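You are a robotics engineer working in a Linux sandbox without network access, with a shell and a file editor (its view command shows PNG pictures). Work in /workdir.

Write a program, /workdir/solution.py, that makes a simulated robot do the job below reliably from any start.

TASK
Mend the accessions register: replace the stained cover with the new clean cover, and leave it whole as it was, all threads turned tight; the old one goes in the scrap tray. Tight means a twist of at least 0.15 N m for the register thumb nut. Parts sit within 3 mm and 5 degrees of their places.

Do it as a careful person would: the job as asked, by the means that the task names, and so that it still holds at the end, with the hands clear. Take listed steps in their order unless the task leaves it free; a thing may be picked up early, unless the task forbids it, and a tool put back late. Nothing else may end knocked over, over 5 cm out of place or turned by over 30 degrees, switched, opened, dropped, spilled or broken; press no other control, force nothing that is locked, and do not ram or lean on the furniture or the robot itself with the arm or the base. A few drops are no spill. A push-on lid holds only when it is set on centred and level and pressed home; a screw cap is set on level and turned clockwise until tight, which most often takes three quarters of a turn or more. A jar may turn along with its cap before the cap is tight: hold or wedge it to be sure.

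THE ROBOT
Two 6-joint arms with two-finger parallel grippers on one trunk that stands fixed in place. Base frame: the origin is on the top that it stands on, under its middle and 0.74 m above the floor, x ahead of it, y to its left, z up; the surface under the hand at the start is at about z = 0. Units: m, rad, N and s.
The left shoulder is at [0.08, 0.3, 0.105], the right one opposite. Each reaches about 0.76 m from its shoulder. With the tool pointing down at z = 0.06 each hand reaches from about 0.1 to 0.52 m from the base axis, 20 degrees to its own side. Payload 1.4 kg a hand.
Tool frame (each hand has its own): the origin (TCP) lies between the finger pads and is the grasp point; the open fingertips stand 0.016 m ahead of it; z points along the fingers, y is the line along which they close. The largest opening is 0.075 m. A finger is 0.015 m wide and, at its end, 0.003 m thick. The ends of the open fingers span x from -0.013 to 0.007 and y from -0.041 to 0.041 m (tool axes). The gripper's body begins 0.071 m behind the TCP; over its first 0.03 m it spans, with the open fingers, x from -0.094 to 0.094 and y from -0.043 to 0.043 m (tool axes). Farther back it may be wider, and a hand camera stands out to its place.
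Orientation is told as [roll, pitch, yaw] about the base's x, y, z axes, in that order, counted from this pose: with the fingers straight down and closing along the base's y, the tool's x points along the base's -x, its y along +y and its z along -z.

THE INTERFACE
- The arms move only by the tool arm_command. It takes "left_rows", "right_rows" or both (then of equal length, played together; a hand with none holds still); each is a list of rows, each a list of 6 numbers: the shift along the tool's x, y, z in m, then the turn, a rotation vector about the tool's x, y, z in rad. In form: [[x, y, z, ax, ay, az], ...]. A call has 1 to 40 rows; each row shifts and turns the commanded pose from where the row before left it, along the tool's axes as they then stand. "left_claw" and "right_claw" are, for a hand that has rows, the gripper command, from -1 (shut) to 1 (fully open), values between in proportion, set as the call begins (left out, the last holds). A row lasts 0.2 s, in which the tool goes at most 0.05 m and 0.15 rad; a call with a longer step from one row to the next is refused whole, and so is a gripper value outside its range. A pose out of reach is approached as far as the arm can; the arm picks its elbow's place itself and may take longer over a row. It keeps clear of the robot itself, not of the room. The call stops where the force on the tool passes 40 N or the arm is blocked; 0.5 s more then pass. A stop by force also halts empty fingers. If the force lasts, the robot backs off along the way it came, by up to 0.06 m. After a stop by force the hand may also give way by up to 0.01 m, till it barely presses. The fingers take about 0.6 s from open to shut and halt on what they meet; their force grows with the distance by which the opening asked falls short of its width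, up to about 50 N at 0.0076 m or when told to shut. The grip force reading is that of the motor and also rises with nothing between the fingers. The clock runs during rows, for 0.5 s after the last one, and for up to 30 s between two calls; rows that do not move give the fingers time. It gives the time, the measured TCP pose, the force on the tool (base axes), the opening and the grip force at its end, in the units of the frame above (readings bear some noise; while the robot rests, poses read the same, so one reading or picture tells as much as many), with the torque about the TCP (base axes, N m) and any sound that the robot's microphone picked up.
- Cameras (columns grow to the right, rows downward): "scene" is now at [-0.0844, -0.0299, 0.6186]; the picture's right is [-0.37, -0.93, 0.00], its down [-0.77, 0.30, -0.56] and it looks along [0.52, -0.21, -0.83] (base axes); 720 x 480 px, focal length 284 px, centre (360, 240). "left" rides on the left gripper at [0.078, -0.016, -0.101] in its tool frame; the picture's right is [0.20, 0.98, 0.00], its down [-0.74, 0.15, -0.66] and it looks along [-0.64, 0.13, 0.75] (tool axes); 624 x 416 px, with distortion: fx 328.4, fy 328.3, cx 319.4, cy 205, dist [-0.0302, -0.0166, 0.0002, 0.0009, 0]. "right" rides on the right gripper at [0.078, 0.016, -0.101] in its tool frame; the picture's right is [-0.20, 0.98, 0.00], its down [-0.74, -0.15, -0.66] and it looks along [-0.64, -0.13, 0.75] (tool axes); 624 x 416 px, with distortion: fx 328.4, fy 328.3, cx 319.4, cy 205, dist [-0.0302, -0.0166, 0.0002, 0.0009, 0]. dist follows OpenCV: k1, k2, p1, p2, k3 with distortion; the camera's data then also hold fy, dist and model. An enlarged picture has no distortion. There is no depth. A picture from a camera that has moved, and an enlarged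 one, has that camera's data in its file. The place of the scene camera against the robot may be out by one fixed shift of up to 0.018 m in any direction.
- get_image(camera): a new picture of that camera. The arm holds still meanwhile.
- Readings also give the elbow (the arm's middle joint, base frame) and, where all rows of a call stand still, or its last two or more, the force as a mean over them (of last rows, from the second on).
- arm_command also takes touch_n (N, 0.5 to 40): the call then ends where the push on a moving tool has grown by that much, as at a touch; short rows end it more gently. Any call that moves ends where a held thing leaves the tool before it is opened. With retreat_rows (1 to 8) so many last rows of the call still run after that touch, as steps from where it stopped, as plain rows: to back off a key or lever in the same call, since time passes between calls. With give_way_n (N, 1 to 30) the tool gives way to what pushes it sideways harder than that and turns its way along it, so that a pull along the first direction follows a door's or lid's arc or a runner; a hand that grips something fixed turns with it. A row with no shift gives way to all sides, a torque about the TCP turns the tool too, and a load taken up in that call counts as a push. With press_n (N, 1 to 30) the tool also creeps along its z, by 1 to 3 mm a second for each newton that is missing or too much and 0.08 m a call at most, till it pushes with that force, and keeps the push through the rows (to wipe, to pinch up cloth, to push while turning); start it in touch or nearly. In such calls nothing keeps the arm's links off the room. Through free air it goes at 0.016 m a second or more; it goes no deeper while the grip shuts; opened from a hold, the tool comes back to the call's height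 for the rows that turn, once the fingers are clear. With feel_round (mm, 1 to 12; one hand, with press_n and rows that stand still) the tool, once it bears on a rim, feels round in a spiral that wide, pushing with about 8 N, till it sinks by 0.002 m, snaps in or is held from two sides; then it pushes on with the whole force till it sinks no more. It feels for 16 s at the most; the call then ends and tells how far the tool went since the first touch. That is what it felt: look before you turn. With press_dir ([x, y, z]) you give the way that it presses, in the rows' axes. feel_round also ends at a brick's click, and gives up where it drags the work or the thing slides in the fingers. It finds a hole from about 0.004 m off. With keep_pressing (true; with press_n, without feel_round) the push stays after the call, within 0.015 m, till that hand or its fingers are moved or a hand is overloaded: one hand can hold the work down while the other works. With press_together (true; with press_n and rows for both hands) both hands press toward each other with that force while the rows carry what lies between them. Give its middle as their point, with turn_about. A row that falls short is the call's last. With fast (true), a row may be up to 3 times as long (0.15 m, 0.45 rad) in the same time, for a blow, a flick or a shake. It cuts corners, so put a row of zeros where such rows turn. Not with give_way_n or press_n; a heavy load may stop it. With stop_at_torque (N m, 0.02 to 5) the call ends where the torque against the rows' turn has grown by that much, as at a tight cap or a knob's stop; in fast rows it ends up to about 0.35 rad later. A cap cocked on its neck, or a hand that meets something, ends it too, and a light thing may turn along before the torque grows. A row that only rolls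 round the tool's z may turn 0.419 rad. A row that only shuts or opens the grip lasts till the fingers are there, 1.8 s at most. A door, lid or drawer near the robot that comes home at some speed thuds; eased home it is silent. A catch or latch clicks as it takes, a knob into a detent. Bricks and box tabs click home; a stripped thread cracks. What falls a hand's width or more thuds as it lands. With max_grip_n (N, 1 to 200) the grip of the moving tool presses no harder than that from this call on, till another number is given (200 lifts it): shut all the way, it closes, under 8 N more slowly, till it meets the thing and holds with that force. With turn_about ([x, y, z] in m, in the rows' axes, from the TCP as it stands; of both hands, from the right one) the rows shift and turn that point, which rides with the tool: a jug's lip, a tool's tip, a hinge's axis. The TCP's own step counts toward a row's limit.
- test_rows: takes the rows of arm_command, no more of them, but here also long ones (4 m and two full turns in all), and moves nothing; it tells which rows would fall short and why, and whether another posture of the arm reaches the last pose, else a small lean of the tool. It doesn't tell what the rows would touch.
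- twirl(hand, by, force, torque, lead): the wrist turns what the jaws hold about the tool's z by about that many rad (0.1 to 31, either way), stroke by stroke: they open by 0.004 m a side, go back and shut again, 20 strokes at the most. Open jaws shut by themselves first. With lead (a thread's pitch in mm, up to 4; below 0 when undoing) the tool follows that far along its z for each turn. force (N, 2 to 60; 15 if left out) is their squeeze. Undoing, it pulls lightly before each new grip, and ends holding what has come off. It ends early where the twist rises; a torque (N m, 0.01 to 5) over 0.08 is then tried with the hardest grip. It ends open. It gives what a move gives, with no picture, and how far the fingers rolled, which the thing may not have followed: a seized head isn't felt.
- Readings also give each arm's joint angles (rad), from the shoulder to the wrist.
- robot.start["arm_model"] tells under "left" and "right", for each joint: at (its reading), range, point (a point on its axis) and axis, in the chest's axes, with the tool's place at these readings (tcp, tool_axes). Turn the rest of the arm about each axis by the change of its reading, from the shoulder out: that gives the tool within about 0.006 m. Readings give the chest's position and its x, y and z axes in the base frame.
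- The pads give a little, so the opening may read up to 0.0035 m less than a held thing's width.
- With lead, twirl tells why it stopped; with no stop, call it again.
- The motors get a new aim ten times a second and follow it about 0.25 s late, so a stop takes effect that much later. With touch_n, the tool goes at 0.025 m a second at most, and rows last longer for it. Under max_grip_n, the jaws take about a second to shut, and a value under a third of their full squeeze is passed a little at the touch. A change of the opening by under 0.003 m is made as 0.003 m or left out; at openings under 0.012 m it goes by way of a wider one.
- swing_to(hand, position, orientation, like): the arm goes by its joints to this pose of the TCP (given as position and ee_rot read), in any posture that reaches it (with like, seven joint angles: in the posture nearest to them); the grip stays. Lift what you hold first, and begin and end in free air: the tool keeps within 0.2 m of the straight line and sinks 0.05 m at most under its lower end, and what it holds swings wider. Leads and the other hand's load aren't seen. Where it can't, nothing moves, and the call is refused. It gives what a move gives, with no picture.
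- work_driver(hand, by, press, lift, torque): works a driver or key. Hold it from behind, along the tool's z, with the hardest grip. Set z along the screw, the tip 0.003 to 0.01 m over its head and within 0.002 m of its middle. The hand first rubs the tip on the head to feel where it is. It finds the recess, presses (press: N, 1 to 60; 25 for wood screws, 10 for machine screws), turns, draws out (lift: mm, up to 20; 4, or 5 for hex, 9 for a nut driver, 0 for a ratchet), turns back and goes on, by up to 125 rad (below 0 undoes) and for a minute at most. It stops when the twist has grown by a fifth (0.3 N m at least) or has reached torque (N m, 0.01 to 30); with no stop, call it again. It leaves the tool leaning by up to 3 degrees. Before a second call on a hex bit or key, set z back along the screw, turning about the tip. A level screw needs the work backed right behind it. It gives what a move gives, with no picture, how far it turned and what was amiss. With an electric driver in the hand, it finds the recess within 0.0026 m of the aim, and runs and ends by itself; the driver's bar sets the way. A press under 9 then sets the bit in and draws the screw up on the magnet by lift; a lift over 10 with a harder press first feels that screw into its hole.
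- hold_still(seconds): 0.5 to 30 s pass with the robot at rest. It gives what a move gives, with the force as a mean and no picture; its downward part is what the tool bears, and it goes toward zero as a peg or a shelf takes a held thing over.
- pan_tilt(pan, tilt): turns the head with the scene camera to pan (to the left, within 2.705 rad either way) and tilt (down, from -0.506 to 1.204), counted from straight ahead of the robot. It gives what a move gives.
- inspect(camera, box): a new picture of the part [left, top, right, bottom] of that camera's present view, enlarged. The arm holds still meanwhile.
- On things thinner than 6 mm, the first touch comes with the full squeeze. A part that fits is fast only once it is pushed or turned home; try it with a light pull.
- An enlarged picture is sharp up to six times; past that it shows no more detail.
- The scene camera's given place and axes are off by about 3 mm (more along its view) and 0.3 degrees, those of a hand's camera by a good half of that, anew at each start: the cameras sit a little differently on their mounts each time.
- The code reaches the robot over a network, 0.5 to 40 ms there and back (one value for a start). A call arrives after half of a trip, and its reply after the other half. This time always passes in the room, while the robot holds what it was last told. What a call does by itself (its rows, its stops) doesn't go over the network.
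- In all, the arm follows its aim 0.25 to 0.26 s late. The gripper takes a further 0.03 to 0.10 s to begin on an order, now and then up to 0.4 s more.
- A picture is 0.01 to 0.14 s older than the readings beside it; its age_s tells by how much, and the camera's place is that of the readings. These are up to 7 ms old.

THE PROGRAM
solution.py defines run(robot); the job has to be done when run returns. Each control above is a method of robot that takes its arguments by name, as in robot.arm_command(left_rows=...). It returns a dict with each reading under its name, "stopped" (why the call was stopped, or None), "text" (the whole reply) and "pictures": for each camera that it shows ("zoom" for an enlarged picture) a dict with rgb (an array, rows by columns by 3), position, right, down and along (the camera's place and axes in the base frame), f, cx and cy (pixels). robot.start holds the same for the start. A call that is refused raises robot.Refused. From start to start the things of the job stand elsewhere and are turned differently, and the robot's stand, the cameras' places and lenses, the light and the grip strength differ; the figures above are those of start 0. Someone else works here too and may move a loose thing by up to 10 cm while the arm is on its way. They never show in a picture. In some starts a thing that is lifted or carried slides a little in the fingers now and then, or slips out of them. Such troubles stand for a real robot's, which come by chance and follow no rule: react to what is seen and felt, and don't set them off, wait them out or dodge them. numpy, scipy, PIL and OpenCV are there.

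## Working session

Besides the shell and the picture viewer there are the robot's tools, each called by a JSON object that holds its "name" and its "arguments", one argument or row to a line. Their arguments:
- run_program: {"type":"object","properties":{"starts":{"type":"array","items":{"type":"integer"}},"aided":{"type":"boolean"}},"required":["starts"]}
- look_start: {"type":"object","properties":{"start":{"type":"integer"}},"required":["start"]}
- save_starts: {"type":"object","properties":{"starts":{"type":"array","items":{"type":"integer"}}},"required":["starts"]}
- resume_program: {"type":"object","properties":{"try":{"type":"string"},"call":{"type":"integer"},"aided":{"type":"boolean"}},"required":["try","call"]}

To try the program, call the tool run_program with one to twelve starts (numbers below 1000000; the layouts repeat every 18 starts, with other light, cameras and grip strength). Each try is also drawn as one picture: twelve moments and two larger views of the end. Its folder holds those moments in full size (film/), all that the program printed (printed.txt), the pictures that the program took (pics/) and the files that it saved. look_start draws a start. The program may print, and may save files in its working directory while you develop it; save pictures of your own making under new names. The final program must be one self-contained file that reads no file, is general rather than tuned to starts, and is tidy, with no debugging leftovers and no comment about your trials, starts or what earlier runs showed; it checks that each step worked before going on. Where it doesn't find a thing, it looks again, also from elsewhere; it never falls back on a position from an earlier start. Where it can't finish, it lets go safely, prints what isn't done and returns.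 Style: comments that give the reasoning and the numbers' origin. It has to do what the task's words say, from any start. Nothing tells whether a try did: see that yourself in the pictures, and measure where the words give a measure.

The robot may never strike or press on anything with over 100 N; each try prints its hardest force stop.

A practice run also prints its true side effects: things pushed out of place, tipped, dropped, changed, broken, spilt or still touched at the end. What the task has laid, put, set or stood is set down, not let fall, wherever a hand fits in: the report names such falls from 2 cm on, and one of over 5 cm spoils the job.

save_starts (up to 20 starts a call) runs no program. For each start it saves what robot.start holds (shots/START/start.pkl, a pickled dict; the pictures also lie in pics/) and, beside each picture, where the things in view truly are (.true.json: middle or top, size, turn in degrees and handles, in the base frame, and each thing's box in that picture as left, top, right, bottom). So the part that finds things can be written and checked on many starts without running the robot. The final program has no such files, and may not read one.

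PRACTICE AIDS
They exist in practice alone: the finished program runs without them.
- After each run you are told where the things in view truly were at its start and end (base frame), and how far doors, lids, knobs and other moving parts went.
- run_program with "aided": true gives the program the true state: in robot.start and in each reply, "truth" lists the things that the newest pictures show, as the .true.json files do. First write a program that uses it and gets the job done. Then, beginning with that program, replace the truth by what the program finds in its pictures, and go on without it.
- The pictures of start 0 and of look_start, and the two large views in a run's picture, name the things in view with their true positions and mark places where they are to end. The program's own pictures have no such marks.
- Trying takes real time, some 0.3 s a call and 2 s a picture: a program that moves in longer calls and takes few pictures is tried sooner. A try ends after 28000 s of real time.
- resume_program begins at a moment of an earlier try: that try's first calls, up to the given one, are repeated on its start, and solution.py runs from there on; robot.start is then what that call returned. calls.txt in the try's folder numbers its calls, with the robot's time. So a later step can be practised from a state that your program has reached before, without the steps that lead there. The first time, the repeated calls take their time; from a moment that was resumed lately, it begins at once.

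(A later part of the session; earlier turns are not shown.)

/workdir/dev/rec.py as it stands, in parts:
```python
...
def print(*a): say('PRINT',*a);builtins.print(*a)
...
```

```bash
cd /workdir && cat src/p5_bench.py
```

```text
# ------------------------------------------------------------------- looking round and moving

REST = np.array([0, -0.55, 1.45, 1.45, np.pi / 2, 0])    # folded up within 0.22 m of its base
COVER_SIZE = HALF_LENGTH, HALF_WIDTH
RIM = np.array([(x, y, 0) for x in np.linspace(-1, 1, 5) for y in np.linspace(-1, 1, 4) if max(abs(x), abs(y)) == 1])
COVER_RIM = RIM * (*COVER_SIZE, 0)
POSTS = np.array([(BAR_X, -HOLE_Y, BAR_TOP), (BAR_X, HOLE_Y, BAR_TOP)])     # in a cover's frame
POLE = np.array([(0, 0, 0.02), (-0.02, 0, 0.1), (-0.04, 0, 0.18)])          # the head's, as balls
LIKENESS = 0.44          # a thing that is half hidden scores 0.5; nothing else in view scores over 0.42
ARM_GAP = 0.014          # the robot stops by itself when the arms' balls come this near
SPACE = 0.03             # kept round a moving arm, which strays by up to 0.015 m from its path


class Bench:
    """The robot at its table: what is known of the things, and how to get about among them."""

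    def __init__(self, robot):
        self.robot = robot
        self.arms = [Arm(robot, side) for side in ('left', 'right')]
        self.room = Room()
        self.register = Thing('register', register_edges, COVER_SIZE)
        self.old = Thing('stained cover', cover_edges, COVER_SIZE)
        self.new = Thing('clean cover', cover_edges, COVER_SIZE)
        self.tray = Thing('scrap tray', None, TRAY_HALF)
        self.nuts = [Thing('thumb nut', nut_edges, (NUT_RADIUS, NUT_RADIUS)) for _ in POSTS]
        self.top = self.old                   # the cover that is on the posts, if any
        self.turns_out = [0.0, 0.0]           # how far each nut is from its seat; None when it is off
        self.head = View(robot.start['pictures']['scene'])
        self.eye_error = None                 # how much higher the scene camera is than it says

    def other(self, arm):
        return self.arms[arm is self.arms[0]]

    # ---- the scene camera

    def scene(self, around=None, span=0.36):
        """A picture from the head, or an enlarged one of that span about a point."""
        if around is None:
            view = self.head = View(self.robot.get_image(camera='scene')['pictures']['scene'])
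        else:
            point = place(inv(self.head.pose), around)
            box = self.head.box(point, int(span * self.head.focal[0] / point[2]))
            view = View(self.robot.inspect(camera='scene', box=box)['pictures']['zoom'])
        view.pose[2, 3] += self.eye_error or 0
        for arm in self.arms:
            centres, radii = arm.body()
            view.hide_balls(centres[0], radii + 0.006)
            if arm.load:
                view.hide(place(inv(view.pose) @ arm.load_pose, arm.load.corners(0.005)))
        return view

    def fit_in_scene(self, edges, guess, tilt_doubt):
        """A list of the pose that an enlarged picture confirms, or an empty one."""
        view = self.scene(guess[:3, 3])
        axes = np.kron(np.eye(2), view.pose[:3, :3])
        doubt = np.diag(np.array([0.008, 0.008, 0.012, tilt_doubt, tilt_doubt, 0.06]) ** 2)
        fit = Fit(view, edges, inv(view.pose) @ guess, axes.T @ doubt @ axes, tries=16)
        return [view.pose @ fit.pose] if fit.convincing else []

    def spot_register(self):
        overhead = Overhead(self.head, PAGES_TOP + 0.004)
        guess, score = overhead.find_cover(self.top is self.old) if self.top else overhead.find_pages()
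        if not self.top and np.cos(heading(guess) - heading(self.register.pose)) < 0:
            guess = guess @ level(0 * UP, np.pi)
        found = score > LIKENESS and self.fit_in_scene(self.register.edges, raised(guess, PAGES_TOP), 0.005)
        if not found:
            return False
        if self.eye_error is None:
            # The register's size in the picture tells its distance, and so the camera's true height.
            self.eye_error = PAGES_TOP - found[0][2, 3]
            self.head.pose[2, 3] += self.eye_error
        self.register.lies(level((*found[0][:2, 3], PAGES_TOP), heading(found[0])), 0.005)
        return True

    def spot_cover(self, cover):
        """Find a loose cover: flat on the table, else higher and tilted, as it may lie after a slip."""
        for height, tilt in ((0, 0.03), (PAGES_TOP, 0.03), (0.015, 0.15), (0.035, 0.15)):
            guess, score = Overhead(self.head, height + 0.005).find_cover(cover is self.old)
            found = score > LIKENESS and self.fit_in_scene(cover_edges, raised(guess, height), tilt)
            if found and found[0][2, 3] < 0.003 and tilt_of(found[0]) < 0.04:
                cover.lies(level((*found[0][:2, 3], 0), heading(found[0])), 0.005)
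            elif found:
                cover.lies(found[0], 0.005, tilt=0.03)
            if found:
                return True
        return False

    def spot_tray(self):
        """In full view it scores over 0.8, and other things up to 0.52. A poor view can only show that it has moved."""
        found, score = Overhead(self.head, TRAY_RIM * 0.6).find_tray()
        moved = self.tray.pose is not None and 0.015 < norm(found[:2, 3] - self.tray.pose[:2, 3]) < 0.13
        if score > (0.4 if moved else 0.65):
            self.tray.lies(found, 0.004)
        return score > 0.65

    def along_sight(self, points, height):
        """Where the scene camera's lines of sight through these points cross a height."""
        eye = self.head.pose[:3, 3]
        return eye + (points - eye) * (height - eye[2]) / (points[..., 2:] - eye[2])

    def spot_nut(self, post):
        """Check on a nut. If it is gone from its place, take the nearest one that isn't the other."""
        middle = 0.7 * NUT_HEIGHT
        feet = [nut.pose[:3, 3] if turns is None else place(self.register.pose, POSTS[index])
                for index, (nut, turns) in enumerate(zip(self.nuts, self.turns_out))]
        own, other = self.along_sight(np.array([feet[post], feet[1 - post]]) + middle * UP, middle)
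        overhead = Overhead(self.head, middle)
        if not overhead.seen[cells(own)]:
            return False
        if self.turns_out[post] is not None and (norm(overhead.find_nuts(0.35) - own[:2], axis=1) < 0.016).any():
            return True
        found = np.insert(overhead.find_nuts(0.5), 2, middle, axis=1)
        found = found[(norm(found - other, axis=1) > 0.016) & (self.room.tall[cells(found)] == 0)]
        distances = norm(found - own, axis=1)
        if not (distances < 0.25).any():
            return False
        self.turns_out[post] = None
        self.nuts[post].lies(level(self.resting_place(found[distances.argmin()], middle), 0), 0.005)
        return True

    def resting_place(self, sighted, middle):
        """The foot of a nut that shows at that point: on the highest surface in the line of sight."""
        register = self.register.pose
        surfaces = [(raised(register @ pose(post * [1, 1, 0]), POST_TOP - POST_CONE - PAGES_TOP), 0.006, 0.006)
                    for post in POSTS]
        for cover in (self.old, self.new):
            frame = register if cover is self.top else cover.pose
            surfaces += [(frame @ pose((BAR_X, 0, BAR_TOP)), BAR_HALF, HALF_WIDTH), (raised(frame, BOARD), *COVER_SIZE)]
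        surfaces += [(register, *COVER_SIZE), (raised(self.tray.pose, TRAY_FLOOR), *TRAY_HALF), (pose(), 9, 9)]
        for frame, *size in sorted(surfaces, key=lambda surface: -surface[0][2, 3]):
            foot = self.along_sight(sighted, frame[2, 3] + middle) - middle * UP
            if outside(place(inv(frame), foot), *size) < 0:
                return foot

    def spot(self, thing):
        if thing in self.nuts:
            return self.spot_nut(self.nuts.index(thing))
        if thing is self.top:
            thing.lies(self.register.pose, 0.005)
            return True
        return {self.register: self.spot_register, self.tray: self.spot_tray}.get(thing, lambda: self.spot_cover(thing))()

    def survey(self, things):
        """Find these things; for what is hidden, turn the head and the folded arms to either side."""
        pan, tilt = self.robot.start['head pan, tilt']
        for side in (0, 1, -1):
            for arm in self.arms:
                self.rest(arm, 0.6 * side)
            self.robot.pan_tilt(pan=pan + 0.3 * side, tilt=tilt)
            self.scene()
            # Covers and nuts are sought in relation to the register, so they wait for it.
            if self.register in things and not self.spot(self.register):
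                continue
            things = [thing for thing in things if thing is not self.register and not self.spot(thing)]
            if not things:
                return
        raise Trouble(f'the {things[0].name} cannot be found')

    def bind(self, cover):
        """Note which cover is on the posts, or None."""
        self.top, self.register.edges = cover, register_edges if cover else page_edges

    # ---- routes

    def clearance(self, arm, angles, loads=None):
        """For each posture, how much room the arm has, and its load at those poses."""
        centres, radii = arm.body(angles)
        others, other_radii = self.other(arm).body()
        fixed, fixed_radii = np.vstack([others[0], POLE]), np.r_[other_radii + ARM_GAP, [0.05] * len(POLE)]

        def between(points, balls, ball_radii):
            distances = cdist(points.reshape(-1, 3), balls) - ball_radii
            return distances.min(1).reshape(points.shape[:2])

        room = (np.minimum(self.room.clearance(centres), between(centres, fixed, fixed_radii)) - radii).min(1)
        own_base = np.array([arm.base + 0.03 * UP, arm.base + 0.09 * UP])
        hand = slice(-len(HAND_BALLS), None)
        room = np.minimum(room, (between(centres[:, hand], own_base, 0.055) - radii[hand]).min(1))
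        if loads is not None:
            rim = (RIM * (*arm.load.half_size, 0)) @ loads[:, :3, :3].swapaxes(1, 2) + loads[:, None, :3, 3]
            free = np.minimum(between(rim, fixed, fixed_radii), between(rim, own_base, 0.055))
            room = np.minimum(room, np.minimum(free, self.room.clearance(rim)).min(1))
        return room

    @staticmethod
    def routes(arm, start, end):
        """Ways between two postures: the plain one first, then bent ones, or with the roll early or late."""
        travel = abs(end - start) / [0.09, 0.08, 0.09, 0.12, 0.12, 0.14]      # rad in a row
        share = eased(int(1.5 * travel.max()) + 4)[:, None]
        bump = np.sin(np.pi * share) ** 0.6
        middle = (start + end) / 2
        tool = arm.tool_at(middle)[0]
        outward = spin(bearing(tool[:3, 3] - arm.base) * UP)[0:3, 0]
        for out, up in ((0, 0), (0, 0.04), (-0.06, 0.02), (0.05, 0), (-0.12, 0.04)):
            via, reached = arm.solve_leaning([pose(out * outward + up * UP) @ tool], 0.6)
            if out == up == 0:
                via, reached = middle, True
            for timing in (share, 1 - (1 - share) ** 2, share ** 2) if reached else ():
                path = start + share * (end - start) + bump * (via - middle)
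                path[:, WRIST_ROLL] = (start + timing * (end - start))[:, WRIST_ROLL]
                yield path

    @staticmethod
    def roomiest(options):
        """Of pairs of a path and the room along it, the first that is nowhere tighter than it must be."""
        best, most = None, -np.inf
        for path, room in options:
            if room.min() > min(SPACE, room[0] - 0.004, room[-1] - 0.004):
                return path
            if room.min() > most:
                best, most = path, room.min()
        if most < -0.015:
            raise Trouble('the way is blocked')
        return best

    def swing(self, arm, end):
        """Take an empty hand to a posture, above the low things and clear of the tall ones."""
        def options():
            for path in self.routes(arm, arm.angles, end):
                above = arm.tool_at(path)[:, 2, 3] - FINGERTIP - POST_TOP
                yield path, np.minimum(self.clearance(arm, path), above)

        if not arm.follow(self.roomiest(options())):
            raise Trouble(f'the {arm.side} arm was stopped on its way')

    def travel(self, arm, goal):
        angles, reached = arm.solve_leaning([goal], 0.7)
        if not reached[0]:
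            raise Trouble(f'the {arm.side} hand cannot reach')
        self.swing(arm, angles[0])

    def rise(self, arm):
        """Straight up, till the fingertips are well over the nuts."""
        missing = POST_TOP + FINGERTIP + 0.025 - arm.tool[2, 3]
        if missing > 0.005:
            arm.line(raised(arm.tool, missing), step=0.015, lean=0.5)

    def rest(self, arm, turn=0.0):
        goal = REST + [turn * np.sign(arm.chain.axes[0, 2]), 0, 0, 0, 0, 0]
        if abs(arm.angles - goal).max() > 0.1:
            self.rise(arm)
            self.swing(arm, goal)

    # ---- taking hold

    def view_of(self, arm, thing, frame):
        """A picture from the hand. A nut is small, so it takes an enlarged one."""
        view = arm.picture(frame[:3, 3] + NUT_HEIGHT * UP if thing in self.nuts else None)
        if arm.load and arm.load is not thing:
            view.hide(place(arm.held, arm.load.corners(0.001)))
        return view

    def look(self, arm, thing, tries=1):
        if not arm.measure(thing, self.view_of(arm, thing, thing.pose), tries):
            raise Trouble(f'the {thing.name} is not where it was')

    def approach(self, arm, thing, grip, opening):
        """Bring the open hand to a grip that is given in the thing's frame, measuring on the way."""
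        self.rise(arm)
        arm.jaws(opening)
        self.travel(arm, raised(thing.pose @ grip, max(0.05, 0.085 - (thing.pose @ grip)[2, 3])))
        self.look(arm, thing, tries=20)
        arm.line(raised(thing.pose @ grip, 0.018), lean=0.4)
        self.look(arm, thing, tries=3)
        arm.settle(thing.pose @ grip)

    def take(self, arm, thing, width, force):
        """Shut the jaws on a thing, and note how it sits in them while its height is still known."""
        arm.jaws(0, force)
        # The pads give by up to 0.0035 m.
        if not width - 0.0045 < arm.width < width + 0.003:
            raise Trouble(f'the jaws missed the {thing.name}')
        thing.lies(thing.pose, 0.002, tilt=0 if thing in self.nuts else 0.01)
        self.look(arm, thing, tries=8)
        arm.load, arm.held = thing, inv(arm.camera()) @ thing.pose

    def check_load(self, arm):
        """Make sure that the load is still there, and measure it anew: it may have slid."""
        thing, down = arm.load, arm.camera()[2, :3]
        view = self.view_of(arm, thing, arm.load_pose)
        doubts = [np.diag(np.repeat([0.003 if thing in self.nuts else 0.006, 0.05], 3) ** 2)]
        if thing in self.nuts:
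            # A nut's size tells its distance only roughly, so it is first taken to have slid straight down.
            doubts.insert(0, block_diag(0.003 ** 2 * np.outer(down, down) + 0.0002 ** 2 * np.eye(3), 1e-5 * np.eye(3)))
        for doubt in doubts:
            fit = Fit(view, thing.edges, arm.held, doubt, tries=10)
            if fit.convincing and arm.width > 0.018:
                arm.held = fit.pose
                return
        raise Trouble(f'the {thing.name} has slipped')

    def carrying_height(self, load, poses):
        """Only just clear of what is beneath, so that a load that slips comes to no harm."""
        posts = (place(self.register.pose, POSTS)[:, :2] - poses[:, None, :2, 3]) @ poses[:, :2, :2]
        rims = (RIM * (*load.half_size, 0)) @ poses[:, :3, :3].swapaxes(1, 2) + poses[:, None, :3, 3]
        beside = np.minimum(self.register.distance(rims), self.tray.distance(rims)).min(1)
        return np.maximum(np.interp(outside(posts, *load.half_size).min(1), (0.03, 0.08), (POST_TOP + 0.012, 0.028)),
                          np.interp(beside, (0.02, 0.06), (0.04, 0.028)))

    def lift(self, arm):
        height = self.carrying_height(arm.load, arm.load_pose[None])[0]
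        arm.line(raised(arm.tool, height - arm.load_pose[2, 3]), step=0.005, lean=0.3)

    def carry(self, arm, goal):
        """Carry the load, level and low, to above a pose."""
        lean = 0.3 if arm.load in self.nuts else 0.08

        def above(poses):
            heights = self.carrying_height(arm.load, poses)
            return np.array([level((*frame[:2, 3], z), heading(frame)) for frame, z in zip(poses, heights)])

        def options():
            for path in self.routes(arm, arm.angles, end[0]):
                poses = above(arm.tool_at(path) @ inv(arm.grip))
                path, reached = arm.solve_leaning(poses @ arm.grip, lean)
                if reached.mean() > 0.9 and reached[-1]:
                    yield path[reached], self.clearance(arm, path[reached], poses[reached])

        end, reached = arm.solve_leaning(above(goal[None]) @ arm.grip, lean)
        if not reached[0]:
            raise Trouble(f'the {arm.side} hand cannot reach')
        through = arm.follow(self.roomiest(options()))
        self.check_load(arm)
        if not through:
            raise Trouble(f'the {arm.load.name} was stopped on its way')

    def put_down(self, arm, goal, opening):
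        """Lower the load to a pose, and 3 mm on so that it surely rests; let go only if it lies flat there."""
        arm.line(raised(goal, 0.004) @ arm.grip, step=0.01, touching=True)
        arm.line(raised(goal, -0.003) @ arm.grip, step=0.004, touching=True)
        self.check_load(arm)
        if place(arm.load_pose, RIM * (*arm.load.half_size, 0))[:, 2].max() > goal[2, 3] + 0.008:
            raise Trouble(f'something is under the {arm.load.name}')
        thing = arm.load
        self.let_go(arm, opening)
        thing.lies(level((*thing.pose[:2, 3], goal[2, 3]), heading(thing.pose)), 0.003)

    def let_go(self, arm, opening):
        thing, arm.load = arm.load, None
        thing.lies(arm.load_pose, 0.002, tilt=0.02)
        arm.jaws(opening)
        self.rise(arm)
```

```bash
cd /workdir && cat dev/rec.py dev/e11.py dev/mk.sh; grep -n "=====\|PRINT\|STOP\|NOTE" runs/015_start31/trace.txt | cut -c1-220 | tail -50
```

```text
# ======== development only
import pickle, os, time, traceback, sys
np.set_printoptions(precision=3,suppress=True,linewidth=200)
class Rec:
    def __init__(s,robot): s.robot=robot; s.log=[]; s.start=robot.start; s.note={}; s.Refused=robot.Refused; s.last=robot.start; s.n=0; s.t=robot.start['time']
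    def __getattr__(s,name):
        def f(**kw):
            r=getattr(s.robot,name)(**kw);s.n+=1
            s.log.append(dict(name=name,kw=kw,r=r,note=dict(s.note),n=s.n))
            if 'time' in r: s.last=r;s.t=r['time']
            if r.get('stopped'): say('STOP',r['stopped'][:110])
            for k in r:
                if 'reach' in k or 'sound' in k or 'hear' in k or 'leant' in k: say('NOTE',k[:30],str(r[k])[:110])
            return r
        return f
    def save(s): pickle.dump(dict(start=s.start,log=s.log),open('log.pkl','wb'))
RB=None;OUT=None
def say(*a):
    OUT.write(f'[{RB.n} {RB.t:.0f}] '+' '.join(f'{x:.3f}' if isinstance(x,float) else str(x) for x in a)+'\n');OUT.flush()
def truth(name,r=None): return [level([*t['centre'][:2],t['foot_top_z'][0]],np.radians(t['yaw'])) for t in (r or RB.last).get('truth',[]) if t['name']==name and 'centre' in t]
def draw(view,frame,model,name=None):
    im=view.image.astype('u1');E=model(inv(frame)[:3,3]);found,across,seen,sharp=find_edges(view,frame,E,3);u=view.pixels(place(frame,E[:,:3]))
    good=sharp&(abs(((u-found)*across).sum(1))<1.5)
    for p,s,g in zip(u,seen,good):
        if s: cv2.circle(im,(int(round(p[0])),int(round(p[1]))),1,(0,255,0) if g else (0,128,255),-1)
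    if name: cv2.imwrite(name,im[...,::-1])
    return im
_fit=Fit.__init__
def _fit2(s,view,model,guess,doubt,tries=1):
    _fit(s,view,model,guess,doubt,tries)
    say('fit',model.__name__,'OK' if s.convincing else 'FAIL',s.matched,round(s.share,2),(s.twist[:3]*1e3).round(1),np.degrees(s.twist[3:]).round(1))
    draw(view,s.pose,model,f'f{RB.n:03d}.jpg')
Fit.__init__=_fit2
def _trace(cls,names):
    for name in names:
        if not hasattr(cls,name): continue
        def mk(name,f):
            def g(s,*a,**k):
                say('>',name,*[getattr(x,'side',None) or getattr(x,'name',None) or (x if np.isscalar(x) else '') for x in a]);return f(s,*a,**k)
            return g
        setattr(cls,name,mk(name,getattr(cls,name)))
_trace(Job,'survey hold release reach_nut unscrew park_nut take put_down pick_cover carry pull_nearer approach start_afresh start_nut tighten screw_down set_down pick_nut'.split())
_follow=Arm.follow
def _follow2(s,path,touching=False,**o):
    r=_follow(s,path,touching,**o);d=gap(s.tool_at(path[-1])[0],s.tool)
    say('  mv',s.side[0],len(path),'F' if o.get('fast') else '','T' if touching else '','tcp',(s.tool[:3,3]*1e3).round(1),'miss',(d[:3]*1e3).round(1),((s.angles-path[-1])*1e3).round(0).astype(int),'w',round(s.width*1e3,1),'F',s.reading('wrist_force'),'Mz',s.reading('moment')[2]);return r
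Arm.follow=_follow2
CK='/workdir/tmp/ck';os.makedirs(CK,exist_ok=True)
def _key(r): return '%.1f_%.4f_%.4f_%.4f'%(r['time'],r['left_position'][0],r['left_position'][1],r['right_position'][1])
class _P(pickle.Pickler):
    def persistent_id(s,o):
        if o is RB: return ('rb',)
        if isinstance(o,type(say)) and o.__name__.endswith('_edges'): return ('g',o.__name__)
        if isinstance(o,type) and globals().get(o.__name__) is o and o.__name__ in ('Job','Arm','Chain','Room','Thing','View','Nut'): return ('g',o.__name__)
class _U(pickle.Unpickler):
    def persistent_load(s,p): return RB if p[0]=='rb' else globals()[p[1]]
def checkpoint(job,label):
    r=RB.hold_still(seconds=.5);say('CHECKPOINT',label,'call',RB.n)
    _P(open(f'{CK}/{_key(r)}.pkl','wb')).dump((job,label,RB.n,{k:v for k,v in RB.start.items() if k!='pictures'}))
def restore():
    if RB.start['time']==0: return Job(RB),None
    job,label,RB.n,RB.start=_U(open(f'{CK}/{_key(RB.start)}.pkl','rb')).load();return job,label
def stages(steps):
    job,label=restore();names=[n for n,_ in steps]
    for n,f in steps[0 if label is None else names.index(label)+1:]:
        say('=====',n);f(job);checkpoint(job,n)
    return job
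def run(robot):
    global RB,OUT
    RB=Rec(robot);OUT=open('trace.txt','w')
    try: go()
    except Exception: t='\n'.join(l[:150] for l in traceback.format_exc().split('\n') if l.strip(' ~^') and ' in g' not in l and 'say(' not in l);say(t[-900:]);print(t[-500:])
    finally: RB.save()
import builtins
def print(*a): say('PRINT',*a);builtins.print(*a)
_ta=Arm.take_aim
def _ta2(s,goal,point):
    n=RB.n;b=s.dip_steps(goal,point);r=_ta(s,goal,point);say('  aim',RB.n-n,(b[3:]*1e3).round(1),'->',(s.dip_steps(goal,point)[3:]*1e3).round(1));return r
Arm.take_aim=_ta2
_ms=Arm.measure
def _ms2(s,thing,view,tries=1):
    r=_ms(s,thing,view,tries)
    if s.load and thing.name=='register': say('  load in register',(place(inv(thing.pose)@s.load_pose,POSTS.mean(0)*[1,1,0] if s.load.half_size[0]>.05 else 0*UP)*1e3).round(1),'tilt',round(np.degrees(tilt_of(s.load_pose)),1))
    return r
Arm.measure=_ms2
def tell():
    T=RB.last.get('truth',[]);say('TRUTH',[(t['name'][-7:],t['centre'],t['yaw'],t['tilt']) for t in T if 'centre' in t and 'leaf' not in t['name']])
def whole(extra=()):
    def step(name):
        def f(j):
            if not j.attempt(getattr(j,name)): j.free_hands();raise Exception('gave up '+name)
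        return name,f
    return stages([step(n) for n in 'find_things draw_near_new_cover take_nuts_off scrap_old_cover fit_new_cover put_nuts_on tighten_in_turn check_all'.split()]+list(extra))
ATTEMPTS=2
def undo(j):
    for post in (0,1):
        j.reach_nut(post);j.grip_nut(50);out=[]
        for k in range(9):
            j.stroke(post,j.share_now(post)+(.02 if k<2 else .045));out.append((round(j.turns_out[post]*6.28,2),float(j.twist)))
        say('UNDO',post,[(round(float(a-out[0][0]),2),b) for a,b in out]);j.leave_nut()
def go(): whole([('undo',undo)])
cd /workdir; cat src/p*.py dev/rec.py dev/$1 > solution.py
1:[0 0] ===== find_things
8:[7 14] ===== draw_near_new_cover
23:[20 42] ===== take_nuts_off
143:[153 366] ===== scrap_old_cover
177:[187 426] ===== fit_new_cover
228:[234 492] ===== put_nuts_on
273:[270 569] STOP stopped in row 10 (left hand): the torque grew by the amount asked; the commanded pose is now the measured one
314:[319 702] STOP stopped in row 4 (left hand): the torque grew by the amount asked; the commanded pose is now the measured one
353:[353 767] NOTE left hand out of reach, approa row 1 (row 1: the arm can't take that pose from this posture; short by 0.0 m and 0.052 rad)
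356:[354 767] PRINT Trouble: the left hand cannot reach
367:[362 784] PRINT Trouble: the second hand cannot reach the register
379:[363 788] PRINT ecent call last):
```

```bash
cd /workdir && sed -n '228,280p' runs/015_start31/trace.txt | cut -c1-190; echo ...; sed -n '305,368p' runs/015_start31/trace.txt | cut -c1-190
```

```text
[234 492] ===== put_nuts_on
[234 492] > hold
[235 498]   mv l 27   tcp [235.8 296.8 339.4] miss [-4.1  3.1  4.5] [-19 -13 -11   5  -3  -7] w 52.500 F [ 0.9 -1.4  3.3] Mz -0.020
[237 507]   mv r 31   tcp [327.   83.9 114.2] miss [-3.1 -1.7  2.2] [ 3 -6  2 12  0  6] w 75.000 F [-2.2 -4.8 -1.4] Mz -0.030
[238 507] fit register_edges OK 284 1.000 [ 1.1 -0.6 -0.3] [-0.   1.  -0.5]
[240 519]   mv r 22   tcp [301.5  67.3  75.4] miss [-1.7  0.1 -4. ] [ 2  7  3 -2 -3 -2] w 0.000 F [2.  4.4 1.3] Mz 0.060
[241 521]   mv r 3   tcp [301.8  66.9  49.7] miss [-1.3 -0.1 -1.6] [ 0  6 -4  7 -5  0] w 0.000 F [-1.7  1.2  2.3] Mz 0.030
[242 523]   mv r 5  T tcp [302.4  66.1  42.1] miss [-0.8 -0.9  7.8] [  0  -8 -24  40   0   2] w 0.000 F [-1.6 -0.5  7.9] Mz 0.050
[243 525] > pick_nut thumb nut
[243 525] > approach left thumb nut  0.052
[245 530]   mv l 14   tcp [280.7 302.3  86.4] miss [-1.4 -0.4  1.4] [-4 -7  1  5 -7  1] w 52.500 F [ 0.  -0.4  1.9] Mz 0.050
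[246 530] fit nut_edges OK 92 0.900 [-1.  -0.2  0.6] [ 0. -0.  0.]
[247 532]   mv l 3   tcp [280.8 301.9  36.9] miss [-2.1 -0.3  0.2] [-1 -4  4  4 -3 -1] w 52.500 F [1.4 0.2 1.3] Mz -0.010
[248 532] fit nut_edges OK 92 0.950 [-0.4 -0.9  0.8] [0.2 0.  0. ]
[249 534]   mv l 2   tcp [283.5 302.3  19.8] miss [0.2 0.4 1.3] [-1 -5 -1  2  1 -1] w 52.500 F [0.7 1.2 1.8] Mz -0.040
[249 534] > take left thumb nut 0.024 50
[251 535] fit nut_edges OK 66 0.830 [ 0.9  0.1 -0.2] [-0.  0.  0.]
[252 538]   mv l 8   tcp [283.2 301.5  46.4] miss [-0.1 -0.3 -0.6] [ 1  2  1 -1 -1  0] w 23.500 F [ 0.   1.  -1.6] Mz -0.020
[252 538] > start_nut 1
[252 538] > carry left 
[253 544]   mv l 24   tcp [475.9 140.4  75.7] miss [ 0.  -1.8 -0.6] [ 2  5 -8  3 -4  2] w 23.500 F [-7.   3.8 -1.9] Mz 0.030
[254 544] fit nut_edges OK 66 0.830 [ 0. -0.  0.] [-0.  0.  0.]
[255 544] fit register_edges OK 153 0.870 [-0.6  0.8 -0.6] [-0.1 -0.7  0.9]
[255 544]   load in register [-91.3  42.   33.4] tilt 0.200
[256 546]   mv l 1   tcp [477.  139.5  71. ] miss [ 1.  -0.8  1.3] [  1   5 -15   7   0   1] w 23.500 F [ 6.5 -2.8  1.6] Mz 0.080
[257 546] fit register_edges OK 152 0.880 [0.9 0.7 0.1] [-0.1  0.1  0.1]
[257 546]   load in register [-90.8  42.7  29.1] tilt 0.000
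[257 546]   aim 0 [-1.9  1.8 -0.2] -> [-1.9  1.8 -0.2]
[258 548]   mv l 6  T tcp [475.6 139.6  62.6] miss [ 0.  -0.5  3.7] [  2 -15  11  -7   3  -3] w 23.500 F [-4.3  1.5  3.3] Mz 0.020
[259 548] fit register_edges OK 151 0.900 [-0.7 -0.3  0.3] [ 0.1 -0.1 -0.1]
[259 548]   load in register [-90.5  42.3  22.1] tilt 0.800
[260 550]   mv l 4   tcp [475.2 140.3  73.4] miss [-0.8  0.7 -3.2] [-1 12 -7  9 -1 -1] w 23.500 F [ 5.6 -2.7  0. ] Mz 0.000
[260 550] > carry left 
[261 552]   mv l 4   tcp [475.2 139.9  74.2] miss [-1.1 -0.1 -2.3] [-1 -1 11 -6 -7 -2] w 23.500 F [-6.   3.2 -1.8] Mz -0.040
[262 552] fit nut_edges OK 65 0.730 [ 0. -0.  0.] [-0.  0.  0.]
[263 552] fit register_edges OK 153 0.840 [ 0.4  0.2 -0.8] [-0.1  0.1 -0.1]
[263 552]   load in register [-89.2  42.2  32.3] tilt 0.400
[264 554]   mv l 1   tcp [477.3 137.9  67.8] miss [ 0.7 -0.8 -1.8] [ 2  5 -1 -3  1 -4] w 23.500 F [1.5 0.4 2.3] Mz -0.040
[265 554] fit register_edges OK 149 0.900 [-0.4  0.   0.9] [ 0.1 -0.   0. ]
[265 554]   load in register [-90.7  44.2  27.3] tilt 0.000
[265 554]   aim 0 [ 0.4 -1.7  4.5] -> [ 0.4 -1.7  4.5]
[266 556]   mv l 6  T tcp [477.3 138.8  60.9] miss [0.9 0.1 2.6] [ 2 -9  6 -7  9  4] w 23.500 F [ 3.8 -1.7  5.9] Mz -0.110
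[267 556] fit register_edges OK 146 0.900 [-0.3  0.3 -0.2] [-0. -0.  0.]
[267 556]   load in register [-91.3  43.4  19.3] tilt 1.000
[269 566]   mv l 30  T tcp [477.9 137.3  61.5] miss [0.1 1.2 3. ] [ 1 -9  1  0 10 -6] w 23.800 F [ 5.2 -0.1  0.9] Mz -0.070
[270 569] STOP stopped in row 10 (left hand): the torque grew by the amount asked; the commanded pose is now the measured one
[270 569]   mv l 37  T tcp [478.3 138.8  60.7] miss [ 0.4 -0.9  2.4] [-184   79 -143   65   10 3537] w 23.800 F [ 2.2 -1.   2.5] Mz -0.050
[271 571]   mv l 4  T tcp [477.3 139.   61.8] miss [-0.9  0.2 -8.9] [  1   4  29 -21   2  22] w 23.800 F [-9.1  1.8 -8.6] Mz -0.090
[272 572]   mv l 1  T tcp [478.5 139.5  61.3] miss [0.2 0.7 0.6] [ -2 -13  20 -13  -1  25] w 23.500 F [ 7.9 -2.   2.7] Mz -0.030
[272 572] > screw_down 1
[273 574]   mv l 3 F  tcp [475.6 136.   59. ] miss [-1.6  0.  -1.8] [ 3 -9 22 -8 -1 47] w 51.500 F [ 6.3 -1.2  0.9] Mz -0.060
[274 574] fit register_edges OK 157 0.610 [ 1.3 -1.8 -0. ] [ 0.1 -0.1 -0.3]
[275 576]   mv l 1   tcp [477.9 136.7  58.1] miss [ 1.7  0.5 -2.6] [ 0  1  8 -8  2 43] w 51.500 F [-5.3  0.8 -1.5] Mz 0.070
...
[307 665]   mv l 16 F T tcp [479.5 141.2  56.7] miss [ 2.6  2.1 -0. ] [ -3  -5  10 -19   8  10] w 23.800 F [ 5.2 -1.6  1. ] Mz 0.080
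[308 670]   mv l 15 F  tcp [475.  134.9  57.5] miss [-0.8 -1.1  1.3] [ 1 -7  7 -4 -5  2] w 51.700 F [ 5.8 -1.2  1.4] Mz -0.070
[309 670] fit register_edges OK 141 0.600 [-0.4 -0.6 -0.3] [ 0.1 -0.1 -0. ]
[311 678]   mv l 16 F T tcp [479.  140.7  57.4] miss [2.2 1.6 1.3] [ -2  -4   4 -12   9  12] w 23.800 F [ 3.5 -1.   0.7] Mz 0.090
[312 683]   mv l 15 F  tcp [475.1 135.2  55.9] miss [-0.6 -0.8  0.4] [ 0 -5  8 -6 -5  2] w 51.700 F [ 7.5 -1.7  1.1] Mz -0.040
[313 683] fit register_edges OK 136 0.580 [-0.4 -0.6 -0.5] [ 0.1 -0.1 -0.1]
[315 693]   mv l 16 F T tcp [478.9 140.8  55.7] miss [2.1 1.7 0.1] [-1  1  0 -7 12  9] w 23.800 F [ 4.9 -2.2  0.2] Mz 0.090
[316 698]   mv l 15 F  tcp [474.5 134.1  55.8] miss [-1.1 -1.9  1. ] [ 3 -6  7 -4 -5  5] w 51.700 F [ 6.1 -0.6  1.2] Mz -0.030
[317 698] fit register_edges OK 143 0.610 [-0.7 -0.7 -0.7] [ 0.2 -0.2  0. ]
[319 702] STOP stopped in row 4 (left hand): the torque grew by the amount asked; the commanded pose is now the measured one
[319 702]   mv l 16 F T tcp [477.3 137.3  55.3] miss [-0.2 -1.4  0.2] [-181   75 -128   64   14 3596] w 23.800 F [ 5.3 -1.9  2.5] Mz -0.210
[319 702] > tighten 1
[321 704]   mv l 2  T tcp [476.7 136.1  55. ] miss [1.8 0.4 0.1] [  2 -14  22 -10  10  92] w 23.800 F [-6.9  3.  -0.5] Mz 0.150
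[322 707]   mv l 7  T tcp [476.8 136.9  55. ] miss [2.8 0.6 0.2] [ -8 -15  26 -11  -1 120] w 23.200 F [-5.9  2.6 -0.1] Mz 0.400
[324 710]   mv l 3   tcp [475.2 135.9  82.8] miss [ 0.8  0.  -3.5] [ -1 -20  49 -44  -1   2] w 52.200 F [ 4.6 -0.6 -0.2] Mz -0.040
[324 710] > hold
[324 710] > pick_nut thumb nut
[324 710] > approach left thumb nut  0.052
[326 717]   mv l 20   tcp [284.9 221.9  87.2] miss [ -8.3 -11.    2.2] [ 32  -7   1  21  -1 113] w 52.200 F [ 3.4 -0.8  1.1] Mz 0.010
[327 717] fit nut_edges OK 88 0.880 [1.3 0.2 0.3] [-0.  0.  0.]
[328 719]   mv l 3   tcp [283.1 222.7  37.8] miss [-10.4 -11.2   1. ] [ 39 -16  17  12  -2  92] w 52.200 F [-0.5  0.   1.9] Mz 0.050
[329 719] fit nut_edges OK 91 0.940 [1.4 0.1 0.6] [ 0.1  0.  -0. ]
[330 720]   mv l 3   tcp [293.3 231.7  19.2] miss [-0.7 -3.4  0.5] [11  0 -3  3  1 21] w 52.200 F [-0.6 -1.2  1.9] Mz 0.040
[331 722]   mv l 1   tcp [294.2 235.5  18.8] miss [0.1 0.5 0. ] [-4  0  0  0 -4 -7] w 52.200 F [ 0.3 -1.7  1. ] Mz 0.070
[331 722] > take left thumb nut 0.024 50
[333 724] fit nut_edges OK 69 0.880 [ 1.3 -0.   0.5] [0.1 0.  0. ]
[334 727]   mv l 9   tcp [295.8 235.8  51.7] miss [1.2 0.1 1.5] [ -1   3 -10   7   0  -3] w 23.500 F [-1.   0.  -3.4] Mz 0.040
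[334 727] > start_nut 0
[334 727] > carry left 
[335 731]   mv l 15   tcp [425.1 208.4  75.2] miss [-0.7 -0.3 -0.9] [-1  8 -9 10 -5  2] w 23.500 F [-5.2  2.1 -2.5] Mz 0.030
[336 731] fit nut_edges OK 69 0.860 [ 0. -0.  0.] [ 0. -0. -0.]
[337 731] fit register_edges OK 175 0.850 [-0.4  0.6 -0.1] [ 0.1 -0.5 -0.1]
[337 731]   load in register [-90.3 -43.6  34. ] tilt 0.300
[338 733]   mv l 1   tcp [428.1 208.3  68.7] miss [ 0.5  0.5 -0.7] [-2  4 -3  1 -1  0] w 23.500 F [1.  0.8 1.7] Mz 0.040
[339 733] fit register_edges OK 174 0.840 [ 0.4 -0.3  0.2] [ 0.  -0.1 -0. ]
[339 733]   load in register [-90.9 -42.9  28.1] tilt 0.100
[343 737]   aim 4 [-4.6 -1.9 -3. ] -> [-1.9  0.4 -0.1]
[344 737] fit register_edges OK 169 0.840 [-0.4  0.2 -0.1] [-0.  -0.1 -0. ]
[344 737]   load in register [-91.1 -42.6  24.1] tilt 0.200
[344 737]   aim 0 [-1.1 -1.3 -0.8] -> [-1.1 -1.3 -0.8]
[345 740]   mv l 6  T tcp [429.8 207.   60.8] miss [ 2.1 -1.2  2.3] [  1 -10   4 -12   0  -3] w 23.500 F [-1.7  1.8  2.7] Mz 0.050
[346 740] fit register_edges OK 165 0.840 [-0.  -0.5 -0.3] [ 0.1 -0.1 -0.1]
[346 740]   load in register [-91.2 -40.8  19.9] tilt 0.200
[348 750]   mv l 30  T tcp [430.5 202.8  60.8] miss [ 1.5 -1.7  3. ] [  3  -7  -1 -12   2 -42] w 23.500 F [ 5.1 -0.5  2.1] Mz -0.500
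[350 762]   mv l 37  T tcp [431.5 207.8  60.6] miss [1.3 0.4 2.6] [-6 -4 -6  0 -9 11] w 23.500 F [ 2.1 -1.9  0.3] Mz 0.060
[351 764]   mv l 4  T tcp [429.8 209.2  65. ] miss [-1.7  1.4 -5.7] [ -3   8  11  -4  -1 -15] w 23.500 F [-0.6  0.4 -7. ] Mz 0.040
[352 766]   mv l 2  T tcp [429.1 206.8  60.7] miss [-2.4 -0.9  0. ] [ 2 -1 -1 11 -5 -8] w 23.500 F [ 4.9 -2.4 -0.9] Mz -0.090
[352 766] > screw_down 0
[353 767] NOTE left hand out of reach, approa row 1 (row 1: the arm can't take that pose from this posture; short by 0.0 m and 0.052 rad)
[353 767]   mv l 15 F  tcp [428.9 207.   60.2] miss [-1.   3.   0.1] [  199     8   -15    16   -18 -3917] w 52.500 F [ 0.  -0.2  0. ] Mz 0.010
[354 767] fit register_edges FAIL 21 0.000 [-0.5  0.8  0.7] [-0.  -0.1  0. ]
[354 767] PRINT Trouble: the left hand cannot reach
[354 767] > start_afresh
[355 769]   mv l 3   tcp [431.3 207.7  96.7] miss [ 2.4  0.6 10.4] [ -4   8 -53  48  -1  -1] w 52.500 F [-0.8 -1.3 -2.3] Mz 0.010
[355 769] > release
[356 770] > survey 
[357 777]   mv l 24   tcp [238.4 297.9 338.6] miss [-0.8  4.   3.6] [-17 -10  -3  -8   4  -7] w 52.500 F [ 1.  -1.  -2.2] Mz -0.030
[358 783]   mv r 20   tcp [ 215.6 -331.2  287.9] miss [-19.4 -23.1 -39.3] [-841 -125  282   28 -768 -458] w 0.000 F [ 1.5  1.4 -2.8] Mz -0.150
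[361 784] fit register_edges OK 321 0.900 [ 6.5  6.5 -3.8] [0.  0.  0.3]
[362 784] fit cover_edges OK 347 0.800 [ 0.5  0.2 -5.9] [-0.2 -0.3  0.2]
[362 784] > reach_nut 0
[362 784] > hold
[362 784] PRINT Trouble: the second hand cannot reach the register
[363 788] > release
```

```bash
cd /workdir && cat dev/lib.py | head -60; ls runs/015_start31 runs/015_start31/film | head -120 | tr '\n' ' '; python3 - <<'E'
import pickle
L=pickle.load(open('/workdir/runs/015_start31/log.pkl','rb'))['log']
for e in L:
    r=e['r']
    if e['n'] in (241,242,243,245,269,270,271,275,318,319,321,326,345,347,348,349,350,351,352,353,355,356,357,358,359) and 'time' in r:
        print(e['n'],e['name'],[k for k in e['kw']],r['right_position'],r['right_wrist_force'],r['left_moment'],r['left_wrist_force'])
E
```

```text
import glob,pickle,time,json,os,sys
exec(''.join(open(f).read() for f in sorted(glob.glob('/workdir/src/p*.py'))))
np.set_printoptions(precision=3,suppress=True,linewidth=200)
def loadlog(run): return pickle.load(open(f'/workdir/runs/{run}/log.pkl','rb'))
def shot(s): return pickle.load(open(f'/workdir/shots/{s}/start.pkl','rb'))
def shot_truth(s): return json.load(open(glob.glob(f'/workdir/shots/{s}/pics/*scene*.true.json')[0]))['things']
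def tpose(things,name): return [level([*t['centre'][:2],t['foot_top_z'][0]],np.radians(t['yaw'])) for t in things if t['name']==name and 'centre' in t]
def montage(ims,cols,name,rgb=True):
    h=max(i.shape[0] for i in ims);w=max(i.shape[1] for i in ims);W=np.zeros((h*((len(ims)+cols-1)//cols),w*cols,3),'u1')
    for k,i in enumerate(ims):
        if i.ndim==2: i=np.dstack([i]*3)
        W[k//cols*h:k//cols*h+i.shape[0],k%cols*w:k%cols*w+i.shape[1]]=np.clip(i,0,255)
    cv2.imwrite(name,W[...,::-1] if rgb else W)
def draw(view,frame,model,name=None):
    im=view.image.astype('u1');E=model(inv(frame)[:3,3]);found,across,seen,sharp=find_edges(view,frame,E,3);u=view.pixels(place(frame,E[:,:3]))
    good=sharp&(abs(((u-found)*across).sum(1))<1.5)
    for p,s,g in zip(u,seen,good):
        if s: cv2.circle(im,(int(round(p[0])),int(round(p[1]))),1,(0,255,0) if g else (0,128,255),-1)
    if name: cv2.imwrite(name,im[...,::-1])
    return im
class R: pass
runs/015_start31: calls.txt f005.jpg f006.jpg f010.jpg f012.jpg f019.jpg f024.jpg f033.jpg f035.jpg f038.jpg f042.jpg f046.jpg f050.jpg f054.jpg f059.jpg f063.jpg f067.jpg f072.jpg f077.jpg f084.jpg f087.jpg f090.jpg f093.jpg f096.jpg f098.jpg f101.jpg f105.jpg f109.jpg f113.jpg f117.jpg f121.jpg f125.jpg f129.jpg f133.jpg f137.jpg f143.jpg f146.jpg f149.jpg f152.jpg f160.jpg f161.jpg f164.jpg f166.jpg f170.jpg f172.jpg f174.jpg f178.jpg f184.jpg f185.jpg f186.jpg f190.jpg f192.jpg f195.jpg f197.jpg f199.jpg f200.jpg f206.jpg f209.jpg f210.jpg f216.jpg f219.jpg f220.jpg f227.jpg f230.jpg f233.jpg f238.jpg f246.jpg f248.jpg f251.jpg f254.jpg f255.jpg f257.jpg f259.jpg f262.jpg f263.jpg f265.jpg f267.jpg f274.jpg f280.jpg f285.jpg f290.jpg f295.jpg f301.jpg f305.jpg f309.jpg f313.jpg f317.jpg f327.jpg f329.jpg f333.jpg f336.jpg f337.jpg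 f339.jpg f344.jpg f346.jpg f354.jpg f361.jpg f362.jpg film film.png log.pkl pics printed.txt solution.py trace.txt  runs/015_start31/film: 00_0s.png 01_30s.png 02_69s.png 03_108s.png 04_161s.png 05_232s.png 06_295s.png 07_381s.png 08_498s.png 09_616s.png 10_731s.png 11_788s.png 241 arm_command ['right_rows'] [0.2962, 0.0757, 0.0519] [-1.7, 1.2, 2.3] [0.03, -0.05, -0.03] [0.7, -1.6, 3.2]
242 arm_command ['right_rows'] [0.2968, 0.0749, 0.0443] [-1.6, -0.5, 7.9] [0.08, -0.02, -0.04] [0.2, -1.6, 3.4]
243 arm_command ['right_rows'] [0.2941, 0.0726, 0.0414] [-0.7, 0.0, 14.0] [0.04, -0.05, -0.05] [1.1, -1.7, 2.1]
245 arm_command ['left_rows'] [0.2941, 0.0726, 0.0414] [0.6, -0.6, 13.9] [0.03, 0.04, 0.05] [0.0, -0.4, 1.9]
269 arm_command ['left_rows'] [0.2943, 0.0725, 0.0413] [0.6, -1.2, 14.9] [0.03, -0.01, -0.07] [5.2, -0.1, 0.9]
270 arm_command ['left_rows', 'stop_at_torque'] [0.2956, 0.0752, 0.0449] [-0.1, -1.5, 4.0] [-0.12, -0.45, -0.05] [2.2, -1.0, 2.5]
271 arm_command ['left_rows'] [0.2957, 0.0754, 0.0452] [0.5, 0.1, 3.5] [-0.13, -0.46, -0.09] [-9.1, 1.8, -8.6]
275 arm_command ['left_rows'] [0.2957, 0.0755, 0.0453] [-0.4, 0.0, 2.2] [0.0, 0.03, 0.07] [-5.3, 0.8, -1.5]
318 arm_command ['left_rows', 'max_grip_n', 'left_claw'] [0.2956, 0.0756, 0.0454] [0.3, -0.8, 1.0] [0.02, 0.13, -0.04] [6.3, -1.4, 0.3]
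319 arm_command ['left_rows', 'fast', 'stop_at_torque'] [0.2956, 0.0757, 0.0456] [0.5, -0.1, 1.4] [0.04, -0.18, -0.21] [5.3, -1.9, 2.5]
321 arm_command ['left_rows'] [0.2956, 0.0757, 0.0456] [-0.1, 0.2, 0.0] [-0.03, -0.1, 0.15] [-6.9, 3.0, -0.5]
326 arm_command ['left_rows'] [0.2956, 0.0757, 0.0456] [0.3, -0.2, 0.5] [-0.02, 0.07, 0.01] [3.4, -0.8, 1.1]
345 arm_command ['left_rows'] [0.2957, 0.076, 0.0457] [0.4, 0.0, 0.1] [-0.03, -0.05, 0.05] [-1.7, 1.8, 2.7]
347 arm_command ['left_rows'] [0.2957, 0.076, 0.0457] [0.4, 0.2, 0.3] [0.08, 0.11, -0.5] [5.5, 0.4, 1.6]
348 arm_command ['left_rows'] [0.2957, 0.076, 0.0457] [-0.9, 0.0, 1.1] [0.09, 0.16, -0.5] [5.1, -0.5, 2.1]
349 arm_command ['left_rows', 'stop_at_torque'] [0.2957, 0.076, 0.0457] [0.0, 0.2, -0.3] [-0.11, 0.08, 0.08] [5.1, 0.0, 0.8]
350 arm_command ['left_rows', 'stop_at_torque'] [0.2957, 0.076, 0.0457] [-0.1, 0.2, 0.3] [-0.15, -0.23, 0.06] [2.1, -1.9, 0.3]
351 arm_command ['left_rows'] [0.2957, 0.076, 0.0457] [-0.1, 0.0, 0.2] [-0.09, -0.07, 0.04] [-0.6, 0.4, -7.0]
352 arm_command ['left_rows'] [0.2957, 0.076, 0.0457] [-0.1, 0.9, 0.2] [0.1, -0.01, -0.09] [4.9, -2.4, -0.9]
353 arm_command ['left_rows', 'fast', 'left_claw'] [0.2957, 0.076, 0.0457] [-0.1, -0.3, 0.3] [0.01, -0.01, 0.01] [0.0, -0.2, 0.0]
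355 arm_command ['left_rows'] [0.2957, 0.076, 0.0457] [-0.9, 0.3, -0.7] [-0.02, 0.0, 0.01] [-0.8, -1.3, -2.3]
356 arm_command ['right_rows'] [0.3109, 0.1021, 0.0952] [-0.1, 0.6, -1.5] [0.01, -0.03, 0.03] [0.0, -0.3, -2.4]
357 arm_command ['left_rows'] [0.3109, 0.1021, 0.0953] [-0.3, 0.7, -1.8] [0.05, -0.05, -0.03] [1.0, -1.0, -2.2]
358 arm_command ['right_rows'] [0.2186, -0.3252, 0.2913] [1.5, 1.4, -2.8] [0.02, -0.03, -0.06] [0.9, -1.1, -3.1]
359 pan_tilt ['pan', 'tilt'] [0.2186, -0.3252, 0.2915] [2.4, 1.1, -2.7] [0.01, -0.04, -0.02] [0.0, -1.6, -3.1]
```

```bash
cd /workdir && python3 - <<'E'
import cv2,numpy as np
ims=[cv2.imread(f'/workdir/runs/015_start31/f{n}.jpg') for n in (317,337,346,354)]
cv2.imwrite('/workdir/tmp/m.png',np.vstack([np.hstack(ims[:2]),np.hstack(ims[2:])]))
E
```

```text
(no output)
```

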